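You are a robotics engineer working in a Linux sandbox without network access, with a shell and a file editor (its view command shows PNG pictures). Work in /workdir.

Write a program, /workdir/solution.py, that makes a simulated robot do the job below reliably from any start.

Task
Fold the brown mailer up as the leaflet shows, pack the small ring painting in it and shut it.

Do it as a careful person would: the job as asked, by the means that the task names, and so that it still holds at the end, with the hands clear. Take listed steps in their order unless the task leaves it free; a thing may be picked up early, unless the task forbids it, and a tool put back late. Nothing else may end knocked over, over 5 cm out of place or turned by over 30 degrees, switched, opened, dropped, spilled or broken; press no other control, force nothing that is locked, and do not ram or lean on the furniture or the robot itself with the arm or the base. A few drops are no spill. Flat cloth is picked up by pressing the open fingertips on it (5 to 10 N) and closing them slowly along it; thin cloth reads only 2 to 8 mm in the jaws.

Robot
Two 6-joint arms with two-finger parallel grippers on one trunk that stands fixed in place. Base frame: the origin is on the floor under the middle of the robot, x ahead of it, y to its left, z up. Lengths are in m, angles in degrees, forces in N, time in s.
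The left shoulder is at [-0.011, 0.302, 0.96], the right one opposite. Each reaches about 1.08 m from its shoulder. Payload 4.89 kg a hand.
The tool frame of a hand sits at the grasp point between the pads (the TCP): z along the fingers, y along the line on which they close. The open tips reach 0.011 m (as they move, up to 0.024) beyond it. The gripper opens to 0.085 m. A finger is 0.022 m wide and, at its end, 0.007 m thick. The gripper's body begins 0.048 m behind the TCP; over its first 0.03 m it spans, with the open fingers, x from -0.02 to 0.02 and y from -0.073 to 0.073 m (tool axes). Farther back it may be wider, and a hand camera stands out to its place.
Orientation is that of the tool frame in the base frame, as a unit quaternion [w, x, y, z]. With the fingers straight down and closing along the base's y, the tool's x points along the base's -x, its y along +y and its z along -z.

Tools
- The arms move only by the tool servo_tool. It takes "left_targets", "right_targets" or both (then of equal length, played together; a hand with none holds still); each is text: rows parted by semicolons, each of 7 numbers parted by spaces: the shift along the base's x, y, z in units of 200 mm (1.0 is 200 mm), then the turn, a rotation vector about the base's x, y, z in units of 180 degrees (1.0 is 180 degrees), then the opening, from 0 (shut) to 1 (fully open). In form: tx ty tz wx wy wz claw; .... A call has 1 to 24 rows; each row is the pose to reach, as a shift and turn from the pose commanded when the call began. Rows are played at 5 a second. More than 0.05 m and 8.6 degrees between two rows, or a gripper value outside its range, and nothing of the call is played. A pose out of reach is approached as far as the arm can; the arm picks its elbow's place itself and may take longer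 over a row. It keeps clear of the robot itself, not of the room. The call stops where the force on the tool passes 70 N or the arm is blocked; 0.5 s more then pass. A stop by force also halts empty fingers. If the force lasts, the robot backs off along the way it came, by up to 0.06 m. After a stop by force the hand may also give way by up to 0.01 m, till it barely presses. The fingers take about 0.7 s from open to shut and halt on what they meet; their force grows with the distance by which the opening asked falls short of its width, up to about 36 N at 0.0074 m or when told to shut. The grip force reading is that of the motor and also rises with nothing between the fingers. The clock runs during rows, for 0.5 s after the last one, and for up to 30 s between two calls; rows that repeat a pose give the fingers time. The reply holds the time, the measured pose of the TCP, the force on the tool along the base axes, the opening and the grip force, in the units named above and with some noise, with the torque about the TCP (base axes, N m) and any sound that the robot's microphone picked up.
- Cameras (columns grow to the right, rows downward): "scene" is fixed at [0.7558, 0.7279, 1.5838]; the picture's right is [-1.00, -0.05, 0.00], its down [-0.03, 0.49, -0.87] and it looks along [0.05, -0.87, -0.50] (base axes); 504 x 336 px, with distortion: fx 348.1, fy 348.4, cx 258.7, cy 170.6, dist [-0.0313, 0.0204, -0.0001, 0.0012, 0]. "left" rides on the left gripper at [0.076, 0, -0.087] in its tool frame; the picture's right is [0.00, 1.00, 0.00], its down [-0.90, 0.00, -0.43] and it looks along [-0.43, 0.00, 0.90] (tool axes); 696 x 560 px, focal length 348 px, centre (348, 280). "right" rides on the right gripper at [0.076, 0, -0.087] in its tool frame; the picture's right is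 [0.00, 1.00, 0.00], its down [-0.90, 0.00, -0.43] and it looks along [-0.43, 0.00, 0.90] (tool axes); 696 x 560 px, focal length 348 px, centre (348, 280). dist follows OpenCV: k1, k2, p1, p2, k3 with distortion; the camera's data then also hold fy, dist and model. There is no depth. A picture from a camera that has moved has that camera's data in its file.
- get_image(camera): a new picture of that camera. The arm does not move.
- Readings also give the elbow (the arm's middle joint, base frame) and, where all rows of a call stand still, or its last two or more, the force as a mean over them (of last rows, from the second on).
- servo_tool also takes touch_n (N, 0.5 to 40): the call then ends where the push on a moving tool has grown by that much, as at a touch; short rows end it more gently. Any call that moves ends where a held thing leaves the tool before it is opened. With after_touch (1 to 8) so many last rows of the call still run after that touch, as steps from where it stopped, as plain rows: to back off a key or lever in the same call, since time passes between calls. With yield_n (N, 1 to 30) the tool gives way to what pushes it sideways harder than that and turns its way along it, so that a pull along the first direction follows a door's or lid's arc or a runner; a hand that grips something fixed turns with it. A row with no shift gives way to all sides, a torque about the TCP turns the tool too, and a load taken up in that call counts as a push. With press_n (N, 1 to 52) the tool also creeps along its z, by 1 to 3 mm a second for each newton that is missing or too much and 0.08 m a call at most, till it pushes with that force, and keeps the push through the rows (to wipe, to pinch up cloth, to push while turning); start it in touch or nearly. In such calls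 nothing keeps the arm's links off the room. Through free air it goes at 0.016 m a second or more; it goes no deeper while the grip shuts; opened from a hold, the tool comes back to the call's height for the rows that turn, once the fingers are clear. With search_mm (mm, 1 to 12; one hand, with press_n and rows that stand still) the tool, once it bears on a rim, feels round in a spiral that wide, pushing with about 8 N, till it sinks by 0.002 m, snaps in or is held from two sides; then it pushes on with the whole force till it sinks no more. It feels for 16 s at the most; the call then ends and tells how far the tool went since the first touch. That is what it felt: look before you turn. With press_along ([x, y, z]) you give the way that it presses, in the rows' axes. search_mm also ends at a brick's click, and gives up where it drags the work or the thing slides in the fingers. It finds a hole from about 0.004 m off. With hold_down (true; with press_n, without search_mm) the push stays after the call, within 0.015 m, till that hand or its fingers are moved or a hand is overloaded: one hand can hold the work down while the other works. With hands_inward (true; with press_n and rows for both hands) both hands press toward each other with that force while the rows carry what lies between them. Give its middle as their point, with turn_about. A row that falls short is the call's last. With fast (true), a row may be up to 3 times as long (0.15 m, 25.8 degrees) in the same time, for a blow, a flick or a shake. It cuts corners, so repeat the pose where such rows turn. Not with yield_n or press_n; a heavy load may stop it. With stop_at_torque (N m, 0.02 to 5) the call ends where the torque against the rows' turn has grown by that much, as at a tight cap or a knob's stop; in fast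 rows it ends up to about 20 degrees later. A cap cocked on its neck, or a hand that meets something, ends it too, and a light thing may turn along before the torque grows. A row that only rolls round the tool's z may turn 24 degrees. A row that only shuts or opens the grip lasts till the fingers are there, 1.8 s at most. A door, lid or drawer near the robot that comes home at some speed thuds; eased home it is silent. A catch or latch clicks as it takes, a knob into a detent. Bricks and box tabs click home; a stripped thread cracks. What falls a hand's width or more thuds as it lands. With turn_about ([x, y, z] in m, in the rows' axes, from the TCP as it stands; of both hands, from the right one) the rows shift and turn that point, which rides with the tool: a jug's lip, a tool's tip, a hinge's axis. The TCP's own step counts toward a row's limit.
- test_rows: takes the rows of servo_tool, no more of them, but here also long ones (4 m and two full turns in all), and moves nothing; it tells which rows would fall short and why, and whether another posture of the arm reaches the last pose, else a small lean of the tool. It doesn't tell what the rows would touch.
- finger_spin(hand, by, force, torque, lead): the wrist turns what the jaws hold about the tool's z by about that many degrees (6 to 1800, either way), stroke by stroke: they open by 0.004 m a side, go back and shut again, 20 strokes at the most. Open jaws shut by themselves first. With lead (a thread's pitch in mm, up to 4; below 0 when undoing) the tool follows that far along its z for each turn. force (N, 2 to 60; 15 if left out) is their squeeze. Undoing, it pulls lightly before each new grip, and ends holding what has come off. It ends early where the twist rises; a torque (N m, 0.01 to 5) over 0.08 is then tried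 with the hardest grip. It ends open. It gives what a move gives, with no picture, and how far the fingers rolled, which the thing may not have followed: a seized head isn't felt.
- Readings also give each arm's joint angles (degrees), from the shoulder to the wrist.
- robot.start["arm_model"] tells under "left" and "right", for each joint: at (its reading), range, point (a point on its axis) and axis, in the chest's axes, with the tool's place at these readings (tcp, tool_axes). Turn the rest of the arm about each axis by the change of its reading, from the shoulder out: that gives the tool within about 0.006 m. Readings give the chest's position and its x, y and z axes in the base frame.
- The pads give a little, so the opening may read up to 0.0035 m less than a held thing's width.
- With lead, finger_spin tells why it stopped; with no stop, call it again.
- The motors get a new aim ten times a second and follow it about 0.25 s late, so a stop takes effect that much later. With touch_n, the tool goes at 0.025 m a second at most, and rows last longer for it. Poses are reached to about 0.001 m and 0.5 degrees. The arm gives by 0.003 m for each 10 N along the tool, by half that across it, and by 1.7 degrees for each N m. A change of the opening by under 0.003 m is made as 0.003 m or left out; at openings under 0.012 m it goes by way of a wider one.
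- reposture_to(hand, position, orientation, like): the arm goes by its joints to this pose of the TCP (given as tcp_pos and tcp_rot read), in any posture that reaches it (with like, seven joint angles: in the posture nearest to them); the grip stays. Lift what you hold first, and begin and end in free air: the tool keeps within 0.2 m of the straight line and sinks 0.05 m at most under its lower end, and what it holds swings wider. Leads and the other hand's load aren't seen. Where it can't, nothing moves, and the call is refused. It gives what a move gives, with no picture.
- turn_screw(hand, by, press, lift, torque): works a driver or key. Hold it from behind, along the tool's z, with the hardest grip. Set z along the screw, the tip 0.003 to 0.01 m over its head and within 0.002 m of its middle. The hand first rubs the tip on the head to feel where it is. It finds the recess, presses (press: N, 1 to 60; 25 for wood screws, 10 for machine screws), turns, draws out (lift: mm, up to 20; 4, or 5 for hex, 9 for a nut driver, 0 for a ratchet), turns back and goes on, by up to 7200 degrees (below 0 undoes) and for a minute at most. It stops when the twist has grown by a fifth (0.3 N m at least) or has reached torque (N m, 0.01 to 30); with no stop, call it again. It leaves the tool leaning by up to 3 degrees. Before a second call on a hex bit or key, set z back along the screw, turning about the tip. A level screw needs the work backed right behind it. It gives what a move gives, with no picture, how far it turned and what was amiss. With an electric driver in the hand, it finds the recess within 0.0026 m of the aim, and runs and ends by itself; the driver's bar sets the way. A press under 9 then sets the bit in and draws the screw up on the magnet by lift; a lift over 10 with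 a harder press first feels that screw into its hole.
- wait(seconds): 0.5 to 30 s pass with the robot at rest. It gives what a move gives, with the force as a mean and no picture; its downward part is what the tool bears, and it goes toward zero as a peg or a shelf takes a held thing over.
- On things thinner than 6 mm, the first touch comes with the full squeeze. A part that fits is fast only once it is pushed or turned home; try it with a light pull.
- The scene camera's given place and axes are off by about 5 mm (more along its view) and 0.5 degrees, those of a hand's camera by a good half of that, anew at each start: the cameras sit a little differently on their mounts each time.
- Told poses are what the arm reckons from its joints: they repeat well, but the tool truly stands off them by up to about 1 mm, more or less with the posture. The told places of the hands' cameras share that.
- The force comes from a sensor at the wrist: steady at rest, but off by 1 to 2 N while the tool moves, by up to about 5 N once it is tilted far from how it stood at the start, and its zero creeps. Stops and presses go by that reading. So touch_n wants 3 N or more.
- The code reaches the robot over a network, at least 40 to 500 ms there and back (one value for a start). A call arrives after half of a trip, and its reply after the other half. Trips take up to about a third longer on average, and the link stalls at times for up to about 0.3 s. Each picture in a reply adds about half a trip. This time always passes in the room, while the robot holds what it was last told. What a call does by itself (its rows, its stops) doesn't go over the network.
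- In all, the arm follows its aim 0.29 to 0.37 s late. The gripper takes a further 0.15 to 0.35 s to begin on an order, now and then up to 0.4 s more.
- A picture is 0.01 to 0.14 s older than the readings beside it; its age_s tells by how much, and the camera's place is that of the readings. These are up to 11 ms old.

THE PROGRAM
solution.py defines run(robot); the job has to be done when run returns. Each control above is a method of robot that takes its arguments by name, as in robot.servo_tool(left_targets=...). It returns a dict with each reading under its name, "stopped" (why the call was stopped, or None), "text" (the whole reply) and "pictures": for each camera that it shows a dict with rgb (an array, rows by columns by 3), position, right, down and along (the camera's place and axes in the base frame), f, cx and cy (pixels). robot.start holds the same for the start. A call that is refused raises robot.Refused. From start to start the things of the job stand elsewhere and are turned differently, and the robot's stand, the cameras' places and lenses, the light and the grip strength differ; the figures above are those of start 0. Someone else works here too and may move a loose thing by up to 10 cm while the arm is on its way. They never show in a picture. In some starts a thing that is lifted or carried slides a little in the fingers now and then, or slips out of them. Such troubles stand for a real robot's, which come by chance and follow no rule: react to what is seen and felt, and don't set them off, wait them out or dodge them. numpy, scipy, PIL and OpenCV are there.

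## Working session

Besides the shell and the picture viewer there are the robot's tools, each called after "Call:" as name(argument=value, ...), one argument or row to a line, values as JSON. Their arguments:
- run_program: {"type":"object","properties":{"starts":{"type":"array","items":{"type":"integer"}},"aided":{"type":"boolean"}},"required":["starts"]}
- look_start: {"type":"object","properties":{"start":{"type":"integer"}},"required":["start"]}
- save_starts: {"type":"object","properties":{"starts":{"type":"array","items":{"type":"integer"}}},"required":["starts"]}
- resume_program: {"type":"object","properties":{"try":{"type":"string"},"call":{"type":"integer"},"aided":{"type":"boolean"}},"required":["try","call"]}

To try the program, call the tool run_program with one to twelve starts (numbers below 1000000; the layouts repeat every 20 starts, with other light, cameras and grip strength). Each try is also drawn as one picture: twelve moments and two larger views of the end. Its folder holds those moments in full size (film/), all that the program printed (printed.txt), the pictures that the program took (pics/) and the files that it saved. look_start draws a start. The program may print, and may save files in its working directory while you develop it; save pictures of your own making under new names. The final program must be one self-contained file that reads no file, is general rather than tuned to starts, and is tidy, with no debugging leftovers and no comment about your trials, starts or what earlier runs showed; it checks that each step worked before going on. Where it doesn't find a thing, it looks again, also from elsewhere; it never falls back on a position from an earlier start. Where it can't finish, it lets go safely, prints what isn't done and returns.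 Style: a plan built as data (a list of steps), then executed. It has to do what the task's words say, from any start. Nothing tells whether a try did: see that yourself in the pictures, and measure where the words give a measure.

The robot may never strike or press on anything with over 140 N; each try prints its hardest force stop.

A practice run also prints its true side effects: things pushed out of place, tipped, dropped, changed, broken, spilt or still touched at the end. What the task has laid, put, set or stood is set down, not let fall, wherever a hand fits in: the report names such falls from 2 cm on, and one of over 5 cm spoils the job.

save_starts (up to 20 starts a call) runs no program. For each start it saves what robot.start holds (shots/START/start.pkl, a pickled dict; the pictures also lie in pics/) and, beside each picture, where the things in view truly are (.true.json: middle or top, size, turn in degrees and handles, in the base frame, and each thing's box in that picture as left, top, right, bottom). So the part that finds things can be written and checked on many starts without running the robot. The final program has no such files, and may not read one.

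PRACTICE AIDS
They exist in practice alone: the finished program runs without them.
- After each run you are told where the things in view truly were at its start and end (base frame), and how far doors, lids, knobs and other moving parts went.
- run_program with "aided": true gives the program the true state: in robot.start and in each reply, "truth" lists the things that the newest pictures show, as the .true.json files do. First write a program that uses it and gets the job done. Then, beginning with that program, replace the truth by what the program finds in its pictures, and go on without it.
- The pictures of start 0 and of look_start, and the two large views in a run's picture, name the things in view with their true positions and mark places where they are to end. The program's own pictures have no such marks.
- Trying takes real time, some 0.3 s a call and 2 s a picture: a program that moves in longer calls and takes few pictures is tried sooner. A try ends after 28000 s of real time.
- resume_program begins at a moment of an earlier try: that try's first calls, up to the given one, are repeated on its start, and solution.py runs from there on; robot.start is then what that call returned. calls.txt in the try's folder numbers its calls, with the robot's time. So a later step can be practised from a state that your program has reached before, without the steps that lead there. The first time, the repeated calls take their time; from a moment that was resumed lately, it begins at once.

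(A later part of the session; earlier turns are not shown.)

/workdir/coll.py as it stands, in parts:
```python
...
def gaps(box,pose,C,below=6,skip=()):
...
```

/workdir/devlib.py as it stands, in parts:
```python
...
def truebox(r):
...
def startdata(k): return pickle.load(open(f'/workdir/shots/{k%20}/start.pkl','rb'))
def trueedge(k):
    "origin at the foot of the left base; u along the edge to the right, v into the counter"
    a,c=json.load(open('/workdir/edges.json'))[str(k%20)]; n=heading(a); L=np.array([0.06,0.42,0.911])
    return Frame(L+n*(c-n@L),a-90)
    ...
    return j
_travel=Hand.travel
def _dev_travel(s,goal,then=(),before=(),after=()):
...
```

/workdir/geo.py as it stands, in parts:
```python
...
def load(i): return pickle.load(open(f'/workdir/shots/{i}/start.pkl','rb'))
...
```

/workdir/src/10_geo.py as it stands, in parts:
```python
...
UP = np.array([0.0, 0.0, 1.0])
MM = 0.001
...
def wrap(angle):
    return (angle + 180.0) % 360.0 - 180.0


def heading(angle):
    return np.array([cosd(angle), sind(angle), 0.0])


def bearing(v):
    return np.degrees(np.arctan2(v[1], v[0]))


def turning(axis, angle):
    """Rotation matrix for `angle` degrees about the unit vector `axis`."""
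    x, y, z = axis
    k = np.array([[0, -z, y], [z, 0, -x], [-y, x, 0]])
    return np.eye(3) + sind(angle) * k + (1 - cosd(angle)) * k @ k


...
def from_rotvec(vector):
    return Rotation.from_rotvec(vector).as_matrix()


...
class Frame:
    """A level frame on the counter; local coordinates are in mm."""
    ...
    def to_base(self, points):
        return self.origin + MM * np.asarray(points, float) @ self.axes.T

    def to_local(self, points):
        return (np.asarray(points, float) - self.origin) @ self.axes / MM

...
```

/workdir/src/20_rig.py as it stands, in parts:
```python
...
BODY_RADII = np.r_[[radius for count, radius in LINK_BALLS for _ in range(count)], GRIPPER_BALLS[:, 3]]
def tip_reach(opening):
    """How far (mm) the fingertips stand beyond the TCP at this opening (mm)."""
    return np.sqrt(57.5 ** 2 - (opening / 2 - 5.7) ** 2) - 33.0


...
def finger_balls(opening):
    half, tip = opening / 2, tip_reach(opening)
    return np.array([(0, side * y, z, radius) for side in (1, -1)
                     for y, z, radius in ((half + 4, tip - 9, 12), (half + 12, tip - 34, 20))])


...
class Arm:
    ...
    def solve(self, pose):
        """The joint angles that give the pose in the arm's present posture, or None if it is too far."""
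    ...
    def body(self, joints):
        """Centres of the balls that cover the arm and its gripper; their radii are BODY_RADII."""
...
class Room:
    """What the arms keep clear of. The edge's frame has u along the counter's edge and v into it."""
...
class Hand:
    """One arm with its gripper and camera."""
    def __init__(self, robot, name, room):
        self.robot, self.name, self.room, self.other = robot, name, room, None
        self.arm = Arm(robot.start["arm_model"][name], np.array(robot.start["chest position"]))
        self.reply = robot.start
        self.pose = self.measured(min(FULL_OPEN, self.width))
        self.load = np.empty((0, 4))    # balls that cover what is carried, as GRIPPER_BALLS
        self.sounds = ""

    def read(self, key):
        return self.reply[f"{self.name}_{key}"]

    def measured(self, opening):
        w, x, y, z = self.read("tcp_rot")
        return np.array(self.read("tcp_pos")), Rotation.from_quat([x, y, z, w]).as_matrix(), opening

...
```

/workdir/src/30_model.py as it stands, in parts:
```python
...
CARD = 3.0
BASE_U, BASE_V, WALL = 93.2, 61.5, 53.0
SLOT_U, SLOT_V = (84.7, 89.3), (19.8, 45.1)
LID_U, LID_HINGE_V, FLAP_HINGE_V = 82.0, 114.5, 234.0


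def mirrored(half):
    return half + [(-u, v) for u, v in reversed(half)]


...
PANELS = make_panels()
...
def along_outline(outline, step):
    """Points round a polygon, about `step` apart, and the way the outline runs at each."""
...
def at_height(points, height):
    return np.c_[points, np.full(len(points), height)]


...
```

View /workdir/v/m.png

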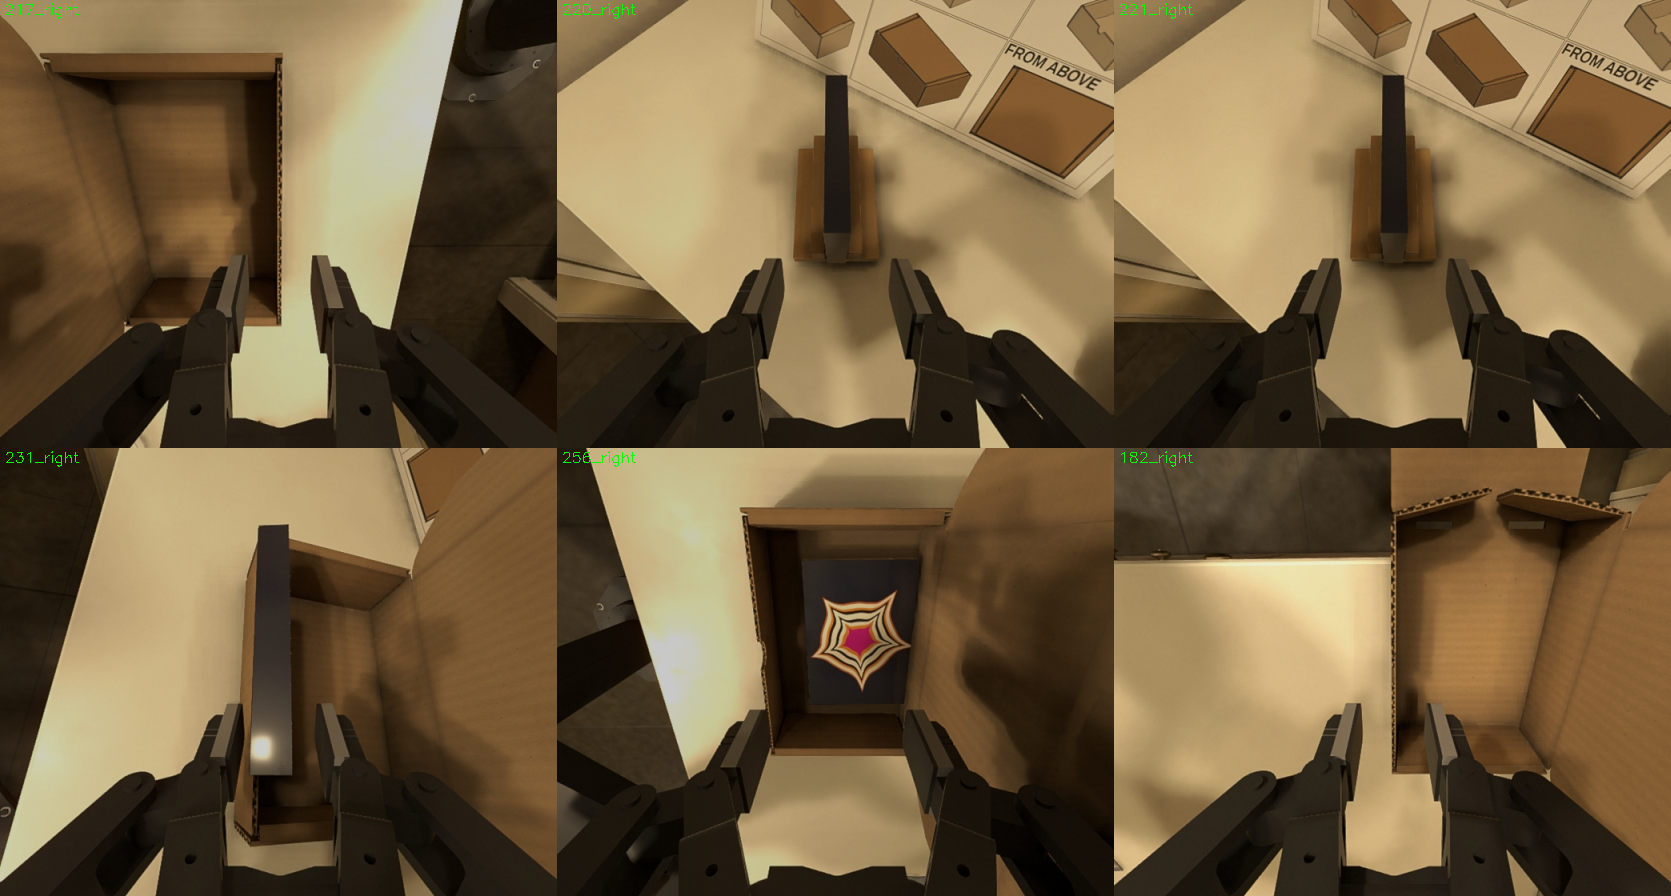

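```bash
cd /workdir && cat > src/40_sight.py <<'EOF'


# ---------------------------------------------------------------- sight

PAINTING_LENGTH, PAINTING_HEIGHT, PAINTING_THICKNESS = 127.0, 89.0, 17.0
HOLDER_SEAT = 11.5      # mm from the counter to the lower edge of the painting in its holder


class View:
    """One picture of a hand's camera. `hand.mount` corrects the camera's told place (mm) and axes (degrees)."""

    def __init__(self, picture, hand):
        self.told_place = np.array(picture["position"])
        self.told_axes = np.column_stack([picture["right"], picture["down"], picture["along"]])
        self.focal, self.centre, self.hand = picture["f"], np.array([picture["cx"], picture["cy"]]) - 0.5, hand
        rgb = cv2.GaussianBlur(picture["rgb"].astype(np.float32), (0, 0), 0.7) + 3
        self.tint = cv2.GaussianBlur(np.log(rgb[..., 0] / rgb[..., 2]), (0, 0), 0.7)
        self.light = rgb.mean(axis=2)
        self.seen = self.beside_robot(hand)
        self.light /= np.percentile(self.light[self.seen], 93)

    def camera(self):
        mount = self.hand.mount
        return (self.told_place + MM * self.told_axes @ mount[:3],
                self.told_axes @ from_rotvec(np.radians(mount[3:])))

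    def project(self, points):
        place, axes = self.camera()
        local = (points - place) @ axes
        return self.centre + self.focal * local[:, :2] / np.maximum(local[:, 2:], 0.01)

    def on_level(self, pixels, height):
        """Where the rays through these pixels meet a level plane; rays that miss it end far away."""
        place, axes = self.camera()
        rays = at_height((pixels - self.centre) / self.focal, 1.0) @ axes.T
        return place + rays * (height - place[2]) / np.minimum(rays[:, 2:], -0.05)

    def beside_robot(self, hand):
        """The part of the picture that neither the hand's own fingers nor the other arm hide."""
        hidden = np.zeros(self.light.shape, np.uint8)
        place, axes, _ = hand.measured(0)
        half, tip = hand.width / 2, tip_reach(hand.width)
        blocks = [((-30, 30), (-40, 40), (-60, -46))]
        for side in (1, -1):
            blocks += [((-11, 11), side * np.array([half, half + 11]), (tip - 38, tip)),
                       ((-19, 19), side * np.array([half - 4, half + 26]), (tip - 55, tip - 38)),
                       ((-19, 19), side * np.array([half / 2, 73]), (-65, tip - 55))]
        for block in blocks:
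            corners = self.project(place + MM * np.array(list(itertools.product(*block))) @ axes.T)
            cv2.fillConvexPoly(hidden, cv2.convexHull(corners.astype(np.int32)), 1)
        other = hand.other
        place, axes, _ = other.measured(0)
        fingers = finger_balls(other.width)
        centres = np.vstack([other.arm.body(other.joints), place + MM * fingers[:, :3] @ axes.T])
        depths = (centres - self.told_place) @ self.told_axes[:, 2] / MM
        for pixel, depth, radius in zip(self.project(centres), depths, np.r_[BODY_RADII, fingers[:, 3]]):
            if depth > 1.5 * radius:
                cv2.circle(hidden, tuple(int(x) for x in pixel), int(1.2 * self.focal * radius / depth), 1, -1)
        return cv2.dilate(hidden, np.ones((21, 21), np.uint8)) == 0

    def over_counter(self, edge):
        rows, columns = np.indices(self.light.shape)
        ground = self.on_level(np.c_[columns.ravel(), rows.ravel()], edge.origin[2])
        return (edge.to_local(ground)[:, 1] > 2).reshape(self.light.shape)


def sample(image, pixels):
    """The image's values at these pixels; zero outside it."""
    pixels = np.asarray(pixels)
    return ndimage.map_coordinates(image, [pixels[..., 1], pixels[..., 0]], output=np.float32, order=1)


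def soft(value, threshold, width):
    """-1 well below the threshold, 1 well above it."""
    return np.clip((value - threshold) / width, -1, 1)


def card_tint(view):
    """How brown the card is in this camera: the browner of the two kinds of bright pixels."""
    tints = view.tint[view.seen & (view.light > 0.45)]
    split = np.percentile(tints, [50, 99]).mean()
    for _ in range(10):
        brown = np.median(tints[tints > split])
        split = (brown + np.median(tints[tints <= split])) / 2
    return brown


def card_evidence(view, edge):
    """1 where the picture shows card, -1 where it shows something else, 0 where it shows nothing."""
    brown = soft(view.tint, view.hand.brown - 0.19, 0.07)
    lit = np.minimum(brown, soft(view.light, 0.36, 0.06))
    return view.seen * (lit if edge is None else np.where(view.over_counter(edge), brown, lit))


def painting_evidence(view, edge):
    """The same for the painting, which is darker and bluer than anything else on the counter."""
    navy = np.minimum(-soft(view.tint, view.hand.brown - 0.36, 0.07), -soft(view.light, 0.36, 0.06))
    return view.seen * np.where(view.over_counter(edge), navy, np.minimum(navy, 0))


def counter_evidence(view):
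    return view.seen * np.minimum(-soft(view.tint, view.hand.brown - 0.19, 0.07), soft(view.light, 0.55, 0.06))


def find_edges(view, evidence, pixels, normals, reach):
    """How far along each outward normal the thing's edge lies; NaN where the picture shows none."""
    steps = np.arange(-reach - 4, reach + 4.1, 0.5)
    lines = pixels[:, None] + steps[:, None] * normals[:, None]
    drop = np.r_[np.ones(8), 0, -np.ones(8)] / 8
    score = ndimage.correlate1d(sample(evidence, lines), drop)[:, 8:-8] - 0.2 * np.abs(steps[8:-8]) / reach
    best = score.argmax(axis=1)
    slope = np.abs(np.gradient(sample(view.light, lines), axis=1))
    near = best[:, None] + np.arange(3, 14)
    weights = np.take_along_axis(slope, near, axis=1) ** 3 + 1e-12
    return np.where(score.max(axis=1) > 1.15, (weights * steps[near]).sum(axis=1) / weights.sum(axis=1), np.nan)


class Shape:
    """A thing made of flat parts. A state (mm, degrees) holds x, y, z, yaw and the angles that `arrange` uses."""

    def __init__(self, outlines, thickness, arrange):
        self.arrange, self.faces, self.rims = arrange, {}, {}
        for name, outline in outlines.items():
            below, above = at_height(outline, 0.0), at_height(outline, thickness)
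            walls = [np.array([below[i - 1], below[i], above[i], above[i - 1]]) for i in range(len(outline))]
            self.faces[name] = [below, above] + (walls if thickness > CARD else [])
            points, ways = zip(*[along_outline(face, 5) for face in self.faces[name]])
            self.rims[name] = np.vstack(points), np.vstack(ways)

    def placed(self, state):
        frame = frame_of(state)
        return {name: (MM * frame.axes @ turn, frame.to_base(shift))
                for name, (turn, shift) in self.arrange(state).items()}

    def rim(self, state):
        """Points along all edges of the shape, and for each a point a little farther along its edge."""
        parts = [(*self.rims[name], turn, shift) for name, (turn, shift) in self.placed(state).items()]
        return (np.vstack([points @ turn.T + shift for points, _, turn, shift in parts]),
                np.vstack([(points + ways) @ turn.T + shift for points, ways, turn, shift in parts]))

    def mask(self, view, state, scale=1.0):
        faces = [face @ turn.T + shift for name, (turn, shift) in self.placed(state).items()
                 for face in self.faces[name]]
        pixels = np.clip((view.project(np.vstack(faces)) + 0.5) * scale - 0.5, -2e4, 2e4)
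        mask = np.zeros([int(size * scale) for size in view.light.shape], np.uint8)
        for polygon in np.split((16 * pixels).astype(np.int32), np.cumsum([len(face) for face in faces])[:-1]):
            cv2.fillPoly(mask, [polygon], 1, shift=4)
        return mask

    def silhouette(self, view, state):
        """Which points of the rim bound the shape in the picture, their pixels and their outward normals."""
        pixels, ahead = (view.project(points) for points in self.rim(state))
        ways = ahead - pixels
        lengths = np.linalg.norm(ways, axis=1, keepdims=True)
        normals = ways[:, ::-1] * [1, -1] / np.maximum(lengths, 1e-9)
        mask = self.mask(view, state, 3)
        free = [np.max([sample(mask, 3 * (pixels + side * way * normals) + 1) for way in (0.9, 3, 6)], axis=0) < 0.5
                for side in (1, -1)]
        normals *= np.where(free[0], 1, -1)[:, None]
        shown = sample(view.seen.astype(np.uint8), pixels + 4 * normals) > 0.9
        chosen = np.flatnonzero((free[0] != free[1]) & shown & (lengths[:, 0] > 0.25))
        return chosen, pixels[chosen], normals[chosen]

    def match(self, view, evidence, guesses, keys, steps=(16, 8, 4)):
        """The state, near the best of the guesses, that covers most of the evidence."""
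        small = cv2.resize(evidence.astype(np.float32), None, fx=0.5, fy=0.5, interpolation=cv2.INTER_AREA)

        def score(state):
            return float((small * self.mask(view, state, 0.5)).sum())

        def climb(state):
            best = score(state)
            for step in steps:
                gained = True
                while gained:
                    gained = False
                    for key, way in itertools.product(keys, (step, -step)):
                        trial = {**state, key: state[key] + (way / 2 if key == "yaw" else way)}
                        value = score(trial)
                        if value > best:
                            state, best, gained = trial, value, True
            return best, state

        return max((climb(state) for state in sorted(guesses, key=score)[-3:]), key=lambda found: found[0])[1]

    def fit(self, shown, state, spreads, mount=None, reaches=(10, 5, 3, 3)):
        """Move the state's values named in `spreads` till the silhouette lies on the edges in the pictures.

        `shown` holds pairs of a view and its evidence. A camera's `mount`, if given, is corrected too.
        Returns the state and the share of the silhouette that lies on an edge.
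        """
        keys = list(spreads)
        start = np.r_[[state[key] for key in keys], [] if mount is None else np.zeros(6)]
        spread = np.r_[list(spreads.values()), [] if mount is None else [3, 3, 3, 0.3, 0.3, 0.3]]

        def at(values):
            if mount is not None:
                mount[:] = values[len(keys):]
            return {**state, **dict(zip(keys, values))}

        def misses(values):
            points = self.rim(at(values))[0]
            return np.concatenate([((view.project(points[chosen]) - goals) * normals).sum(axis=1)
                                   for view, chosen, goals, normals in found])

        values = start if mount is None else np.r_[start[:len(keys)], mount]
        for reach in reaches:
            found, count = [], 0
            for view, evidence in shown:
                chosen, pixels, normals = self.silhouette(view, at(values))
                offsets = find_edges(view, evidence, pixels, normals, reach)
                good, count = np.isfinite(offsets), count + len(chosen)
                found.append((view, chosen[good], (pixels + offsets[:, None] * normals)[good], normals[good]))
            miss = misses(values)
            slopes = np.array([(misses(values + 0.1 * nudge) - miss) / 0.1 for nudge in np.eye(len(values))]).T
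            change = np.zeros(len(values))
            for _ in range(8):
                weighted = slopes.T / (1 + ((miss + slopes @ change) / (0.25 * reach)) ** 2)
                change = -np.linalg.solve(weighted @ slopes + np.diag(spread ** -2.0),
                                          weighted @ miss + (values - start) / spread ** 2)
            values = values + change
        share = (np.abs(misses(values)) < 1.5).sum() / max(count, 20)
        return at(values), share


def frame_of(state):
    return Frame(MM * np.array([state["x"], state["y"], state["z"]]), state["yaw"])


def state_of(frame, **angles):
    return {**dict(zip("xyz", frame.origin / MM)), "yaw": frame.yaw, **angles}


def lean_painting(state):
    """The painting stands on the frame's u axis, `lean` degrees from lying flat toward +v."""
    turn = turning([1, 0, 0], state["lean"])
    return {"painting": (turn, turn @ [0, 0, -PAINTING_THICKNESS / 2])}


MAILER = Shape({name: panel[3] for name, panel in PANELS.items()}, CARD, fold)
PAINTING = Shape({"painting": mirrored([(PAINTING_LENGTH / 2, 0), (PAINTING_LENGTH / 2, PAINTING_HEIGHT)])},
                 PAINTING_THICKNESS, lean_painting)


def blobs(evidence, opening=5):
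    """The pixels of each connected patch of evidence, the largest first."""
    patches = cv2.morphologyEx((evidence > 0).astype(np.uint8), cv2.MORPH_OPEN, np.ones((opening, opening)))
    count, labels, stats, _ = cv2.connectedComponentsWithStats(patches)
    return [np.argwhere(labels == label)[:, ::-1]
            for label in sorted(range(1, count), key=lambda label: -stats[label, cv2.CC_STAT_AREA])[:4]]


def guesses_on(view, pixels, state, middle, yaws):
    """States at these yaws that put the shape's point `middle` (in its own frame) on the middle of a patch."""
    spot = np.median(view.on_level(pixels, MM * (state["z"] + middle[2])), axis=0) / MM
    return [{**state, "yaw": yaw, **dict(zip("xy", spot - turning(UP, yaw) @ middle))} for yaw in yaws]


def find_blank(view):
    """The flat blank on a counter of unknown height, and the share of its outline that fits."""
    evidence = card_evidence(view, None)
    guesses = [guess for pixels in blobs(evidence)[:2] for drop in range(250, 700, 60)
               for guess in guesses_on(view, pixels, {"z": view.told_place[2] / MM - drop},
                                       BLANK_MIDDLE, range(0, 360, 20))]
    if not guesses:
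        return None, 0.0
    state = MAILER.match(view, evidence, guesses, ("x", "y", "z", "yaw"))
    return MAILER.fit([(view, evidence)], state, dict(x=50, y=50, z=50, yaw=20), reaches=(14, 10, 5, 3, 3))


def find_counter_edge(views, height, foot):
    """The frame of the counter's front edge, with its origin across from `foot`; None if it is not in view."""
    points = []
    for view in views:
        evidence = counter_evidence(view)
        rise = np.dstack(np.gradient(cv2.GaussianBlur(evidence.astype(np.float32), (0, 0), 3))[::-1])
        top = (evidence > 0).astype(np.uint8)
        pixels = np.argwhere(top > cv2.erode(top, np.ones((3, 3))))[::2, ::-1]
        normals = -rise[pixels[:, 1], pixels[:, 0]]
        normals /= np.linalg.norm(normals, axis=1, keepdims=True) + 1e-9
        beyond = sample(view.light, pixels + 22 * normals)
        offsets = find_edges(view, evidence, pixels, normals, 2)
        good = np.isfinite(offsets) & (beyond > 0) & (beyond < 0.4)
        points.append(view.on_level((pixels + offsets[:, None] * normals)[good], height) - foot)
    points = np.vstack(points)[:, :2] / MM
    if len(points) < 60:
        return None
    votes = [(np.histogram(points @ heading(way)[:2], bins=np.arange(0, 1500, 8))[0], way) for way in range(360)]
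    counts, way = max(votes, key=lambda vote: vote[0].max())
    inward, depth = heading(way)[:2], 8 * counts.argmax() + 4
    for band in (10, 5, 3, 2):
        near = points[np.abs(points @ inward - depth) < band]
        if len(near) < 40:
            return None
        normal = np.linalg.svd(near - near.mean(axis=0), full_matrices=False)[2][1]
        inward = normal * np.sign(normal @ inward)
        depth = near.mean(axis=0) @ inward
    return Frame([*(foot[:2] + MM * depth * inward), height], bearing(inward) - 90)


class Ground:
    """A map of the counter's top that tells where other things lie."""

    CELL = 10.0     # mm

    def __init__(self, edge):
        self.edge = edge
        self.corner = np.array([-700.0, 0.0])
        self.looks = np.zeros((190, 55, 2))     # the last two looks at each cell: 1 bare, -1 taken
        self.cells = np.moveaxis(np.indices(self.looks.shape[:2]), 0, -1) * self.CELL + self.corner
        self.gaps = np.full(self.looks.shape[:2], np.inf)

    def update(self, view, mailer):
        """Note which cells this picture shows bare; a shadow or a tall thing hides a cell in some views only."""
        hidden = cv2.dilate(MAILER.mask(view, mailer), np.ones((15, 15), np.uint8))
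        evidence = cv2.medianBlur(counter_evidence(view).astype(np.float32), 5) * (1 - hidden)
        pixels = view.project(self.edge.to_base(at_height(self.cells.reshape(-1, 2), 0.0)))
        look = sample(evidence, pixels).reshape(self.gaps.shape)
        known = (np.abs(look) > 0.3) & (self.cells[..., 1] > 15)
        self.looks[known] = np.c_[np.sign(look[known]), self.looks[known][:, 0]]
        taken = ndimage.binary_opening(self.looks.sum(axis=2) < 0, np.ones((3, 3)))
        self.gaps = self.CELL * (ndimage.distance_transform_edt(~taken) - 0.5)

    def gap(self, points):
        """The least distance (mm) from these points, seen from above, to anything else on the counter."""
        cells = (self.edge.to_local(points)[:, :2] - self.corner) / self.CELL
        return ndimage.map_coordinates(self.gaps, cells.T, order=1, mode="nearest").min()
EOF
python3 - <<'EOF'
m=open('/workdir/src/30_model.py').read()
m=m.replace("LID_U, LID_HINGE_V, FLAP_HINGE_V = 82.0, 114.5, 234.0\n","LID_U, LID_HINGE_V, FLAP_HINGE_V = 82.0, 114.5, 234.0\nBLANK_MIDDLE = np.array([0.0, 58.0, 0.0])\n").replace("SLOT_U, SLOT_V = (84.7, 89.3), (19.8, 45.1)\n","")
open('/workdir/src/30_model.py','w').write(m)
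r=open('/workdir/src/20_rig.py').read()
r=r.replace('''        self.sounds = ""
''','''        self.sounds = ""
        self.mount, self.brown = np.zeros(6), None  # the camera's error, and the tint of card in it
''')
open('/workdir/src/20_rig.py','w').write(r)
EOF
cat > lib.py <<'EOF'
import glob
for _f in sorted(glob.glob('/workdir/src/[1-9]*.py'))+['/workdir/devlib.py']: exec(compile(open(_f).read(),_f,'exec'))
class Still:
    def __init__(s,k): s.start=startdata(k)
def hands(k):
    r=Still(k); room=Room(); L=Hand(r,'left',room); R=Hand(r,'right',room); L.other=R; R.other=L; return r,room,L,R
def overlay(view,rgb,shape,state,evidence=None):
    im=np.clip(rgb[...,::-1]*min(2.2,200/np.percentile(rgb,95)),0,255).astype(np.uint8).copy(); im[~view.seen]//=2; im[~view.seen,0]+=60
    if state:
        ch,px,n=shape.silhouette(view,state); off=find_edges(view,evidence,px,n,3) if evidence is not None else np.zeros(len(px))
        for p,o in zip(px,off): cv2.circle(im,(int(round(p[0])),int(round(p[1]))),1,(0,255,0) if abs(o)<1.5 else (0,0,255),-1)
    return im
def sheet(path,ims,cols,sc=1):
    ims=[cv2.resize(a,None,fx=sc,fy=sc,interpolation=cv2.INTER_AREA) for a in ims]
    while len(ims)%cols: ims.append(ims[0]*0)
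    cv2.imwrite(path,np.vstack([np.hstack(ims[i:i+cols]) for i in range(0,len(ims),cols)]))
EOF
python3 - <<'EOF'
d=open('/workdir/devlib.py').read()
open('/workdir/devlib.py','w').write(d[:d.index('_travel=Hand.travel')])
EOF
cat > exp/v2.py <<'EOF'
from lib import *
ims=[]
for k in range(20):
    r,room,L,R=hands(k); pic=r.start['pictures']['right']; t=time.time()
    v=View(pic,R); R.brown=card_tint(v); st,share=find_blank(v); t1=time.time()-t
    tb=truebox({'truth':json.load(open(f'shots/{k}/pics/000_right.true.json'))}); E=trueedge(k)
    e=find_counter_edge([v],st['z']*MM,L.arm.base)
    print(k,'brown %.2f share %.2f err'%(R.brown,share),tb.to_local(frame_of(st).origin).round(1),'yaw %.2f'%wrap(st['yaw']-tb.yaw),'edge',None if e is None else (E.to_local(e.origin).round(1),round(wrap(e.yaw-E.yaw),2)),'%.1fs %.1fs'%(t1,time.time()-t))
    im=overlay(v,pic['rgb'],MAILER,st,card_evidence(v,e))
    if e: p=v.project(e.to_base([[u,0,0] for u in range(-300,1000,20)])); [cv2.circle(im,(int(a),int(b)),2,(255,255,0),-1) for a,b in p]
    ims.append(im)
sheet('v/m.png',[ims[i] for i in (0,4,9,10,11,19)],3,0.9)
EOF
./py exp/v2.py
```

```text
0 brown 0.87 share 0.17 err [-54.1 100.5 -25.7] yaw -132.01 edge (array([ -5.6,  24.3, -25.7]), np.float64(0.38)) 0.4s 0.5s
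1 brown 0.92 share 0.96 err [ 4.  -0.3  2.3] yaw 0.65 edge (array([-4.8,  8.1,  2.3]), np.float64(0.34)) 0.4s 0.5s
2 brown 0.84 share 0.17 err [ -35.9  197.4 -237.1] yaw 142.72 edge (array([  -8.3,   55.8, -237.1]), np.float64(0.56)) 0.4s 0.4s
3 brown 0.84 share 0.92 err [ 0.  -2.8  3.9] yaw -0.35 edge (array([ 3.8, 23.9,  3.9]), np.float64(-0.27)) 0.6s 0.6s
4 brown 0.88 share 0.12 err [  49.3  119.1 -112.3] yaw 111.57 edge (array([   1.7,  -10. , -112.3]), np.float64(-0.11)) 0.5s 0.6s
5 brown 0.88 share 0.25 err [ -85.     0.5 -172.4] yaw -2.26 edge (array([   0.1,   14.4, -172.4]), np.float64(-0.01)) 0.4s 0.4s
6 brown 0.87 share 0.22 err [ -44.7  230.7 -198.1] yaw -113.46 edge (array([  -3.1,   51.3, -198.1]), np.float64(0.21)) 0.4s 0.4s
7 brown 0.91 share 0.22 err [ -58.3  195.7 -233.7] yaw 143.66 edge (array([  -8.2,   43.9, -233.7]), np.float64(0.55)) 0.7s 0.7s
8 brown 0.82 share 0.10 err [49.3 98.1 -7. ] yaw 125.71 edge (array([-1.6,  2.4, -7. ]), np.float64(0.12)) 0.5s 0.6s
9 brown 0.87 share 0.18 err [  68.   292.  -372.5] yaw -113.55 edge (array([  -9. ,  150.5, -372.5]), np.float64(0.76)) 0.4s 0.5s
10 brown 0.81 share 0.16 err [-206.3   34.6 -284.8] yaw -144.54 edge (array([  -1.1,   52.4, -284.8]), np.float64(0.07)) 0.4s 0.4s
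11 brown 0.78 share 0.91 err [ 2.8  1.6 -1.1] yaw 0.00 edge (array([-1.4, 14.8, -1.1]), np.float64(0.11)) 0.5s 0.5s
12 brown 0.83 share 0.14 err [  10.8  129.1 -119.9] yaw 116.05 edge (array([   1.1,   21.4, -119.9]), np.float64(-0.07)) 0.4s 0.5s
13 brown 0.77 share 0.15 err [  53.9   40.3 -161.7] yaw 127.71 edge (array([  -0.3,   36.9, -161.7]), np.float64(0.02)) 0.4s 0.4s
14 brown 0.84 share 0.94 err [-1.6 -1.1 -1.6] yaw -0.10 edge (array([-3.9, 10.9, -1.6]), np.float64(0.27)) 0.5s 0.5s
15 brown 0.80 share 0.96 err [ 1.4  0.3 -4. ] yaw 0.04 edge (array([-4. , -2.4, -4. ]), np.float64(0.29)) 0.4s 0.4s
16 brown 0.84 share 0.26 err [ -94.   252.9 -305.9] yaw 158.13 edge (array([  -2.6,   60.6, -305.9]), np.float64(0.17)) 0.5s 0.5s
17 brown 0.82 share 0.89 err [-0.3 -0.6  1.2] yaw -0.00 edge (array([ 2.1, 12.6,  1.2]), np.float64(-0.15)) 0.5s 0.5s
18 brown 0.90 share 0.94 err [ 3.4  3.2 -2.1] yaw 0.17 edge (array([-7.2, 30.9, -2.1]), np.float64(0.49)) 0.5s 0.6s
19 brown 0.91 share 0.10 err [ 26.1  77.4 -21.1] yaw 111.64 edge (array([ -5.9,   5.5, -21.1]), np.float64(0.41)) 0.5s 0.5s
```

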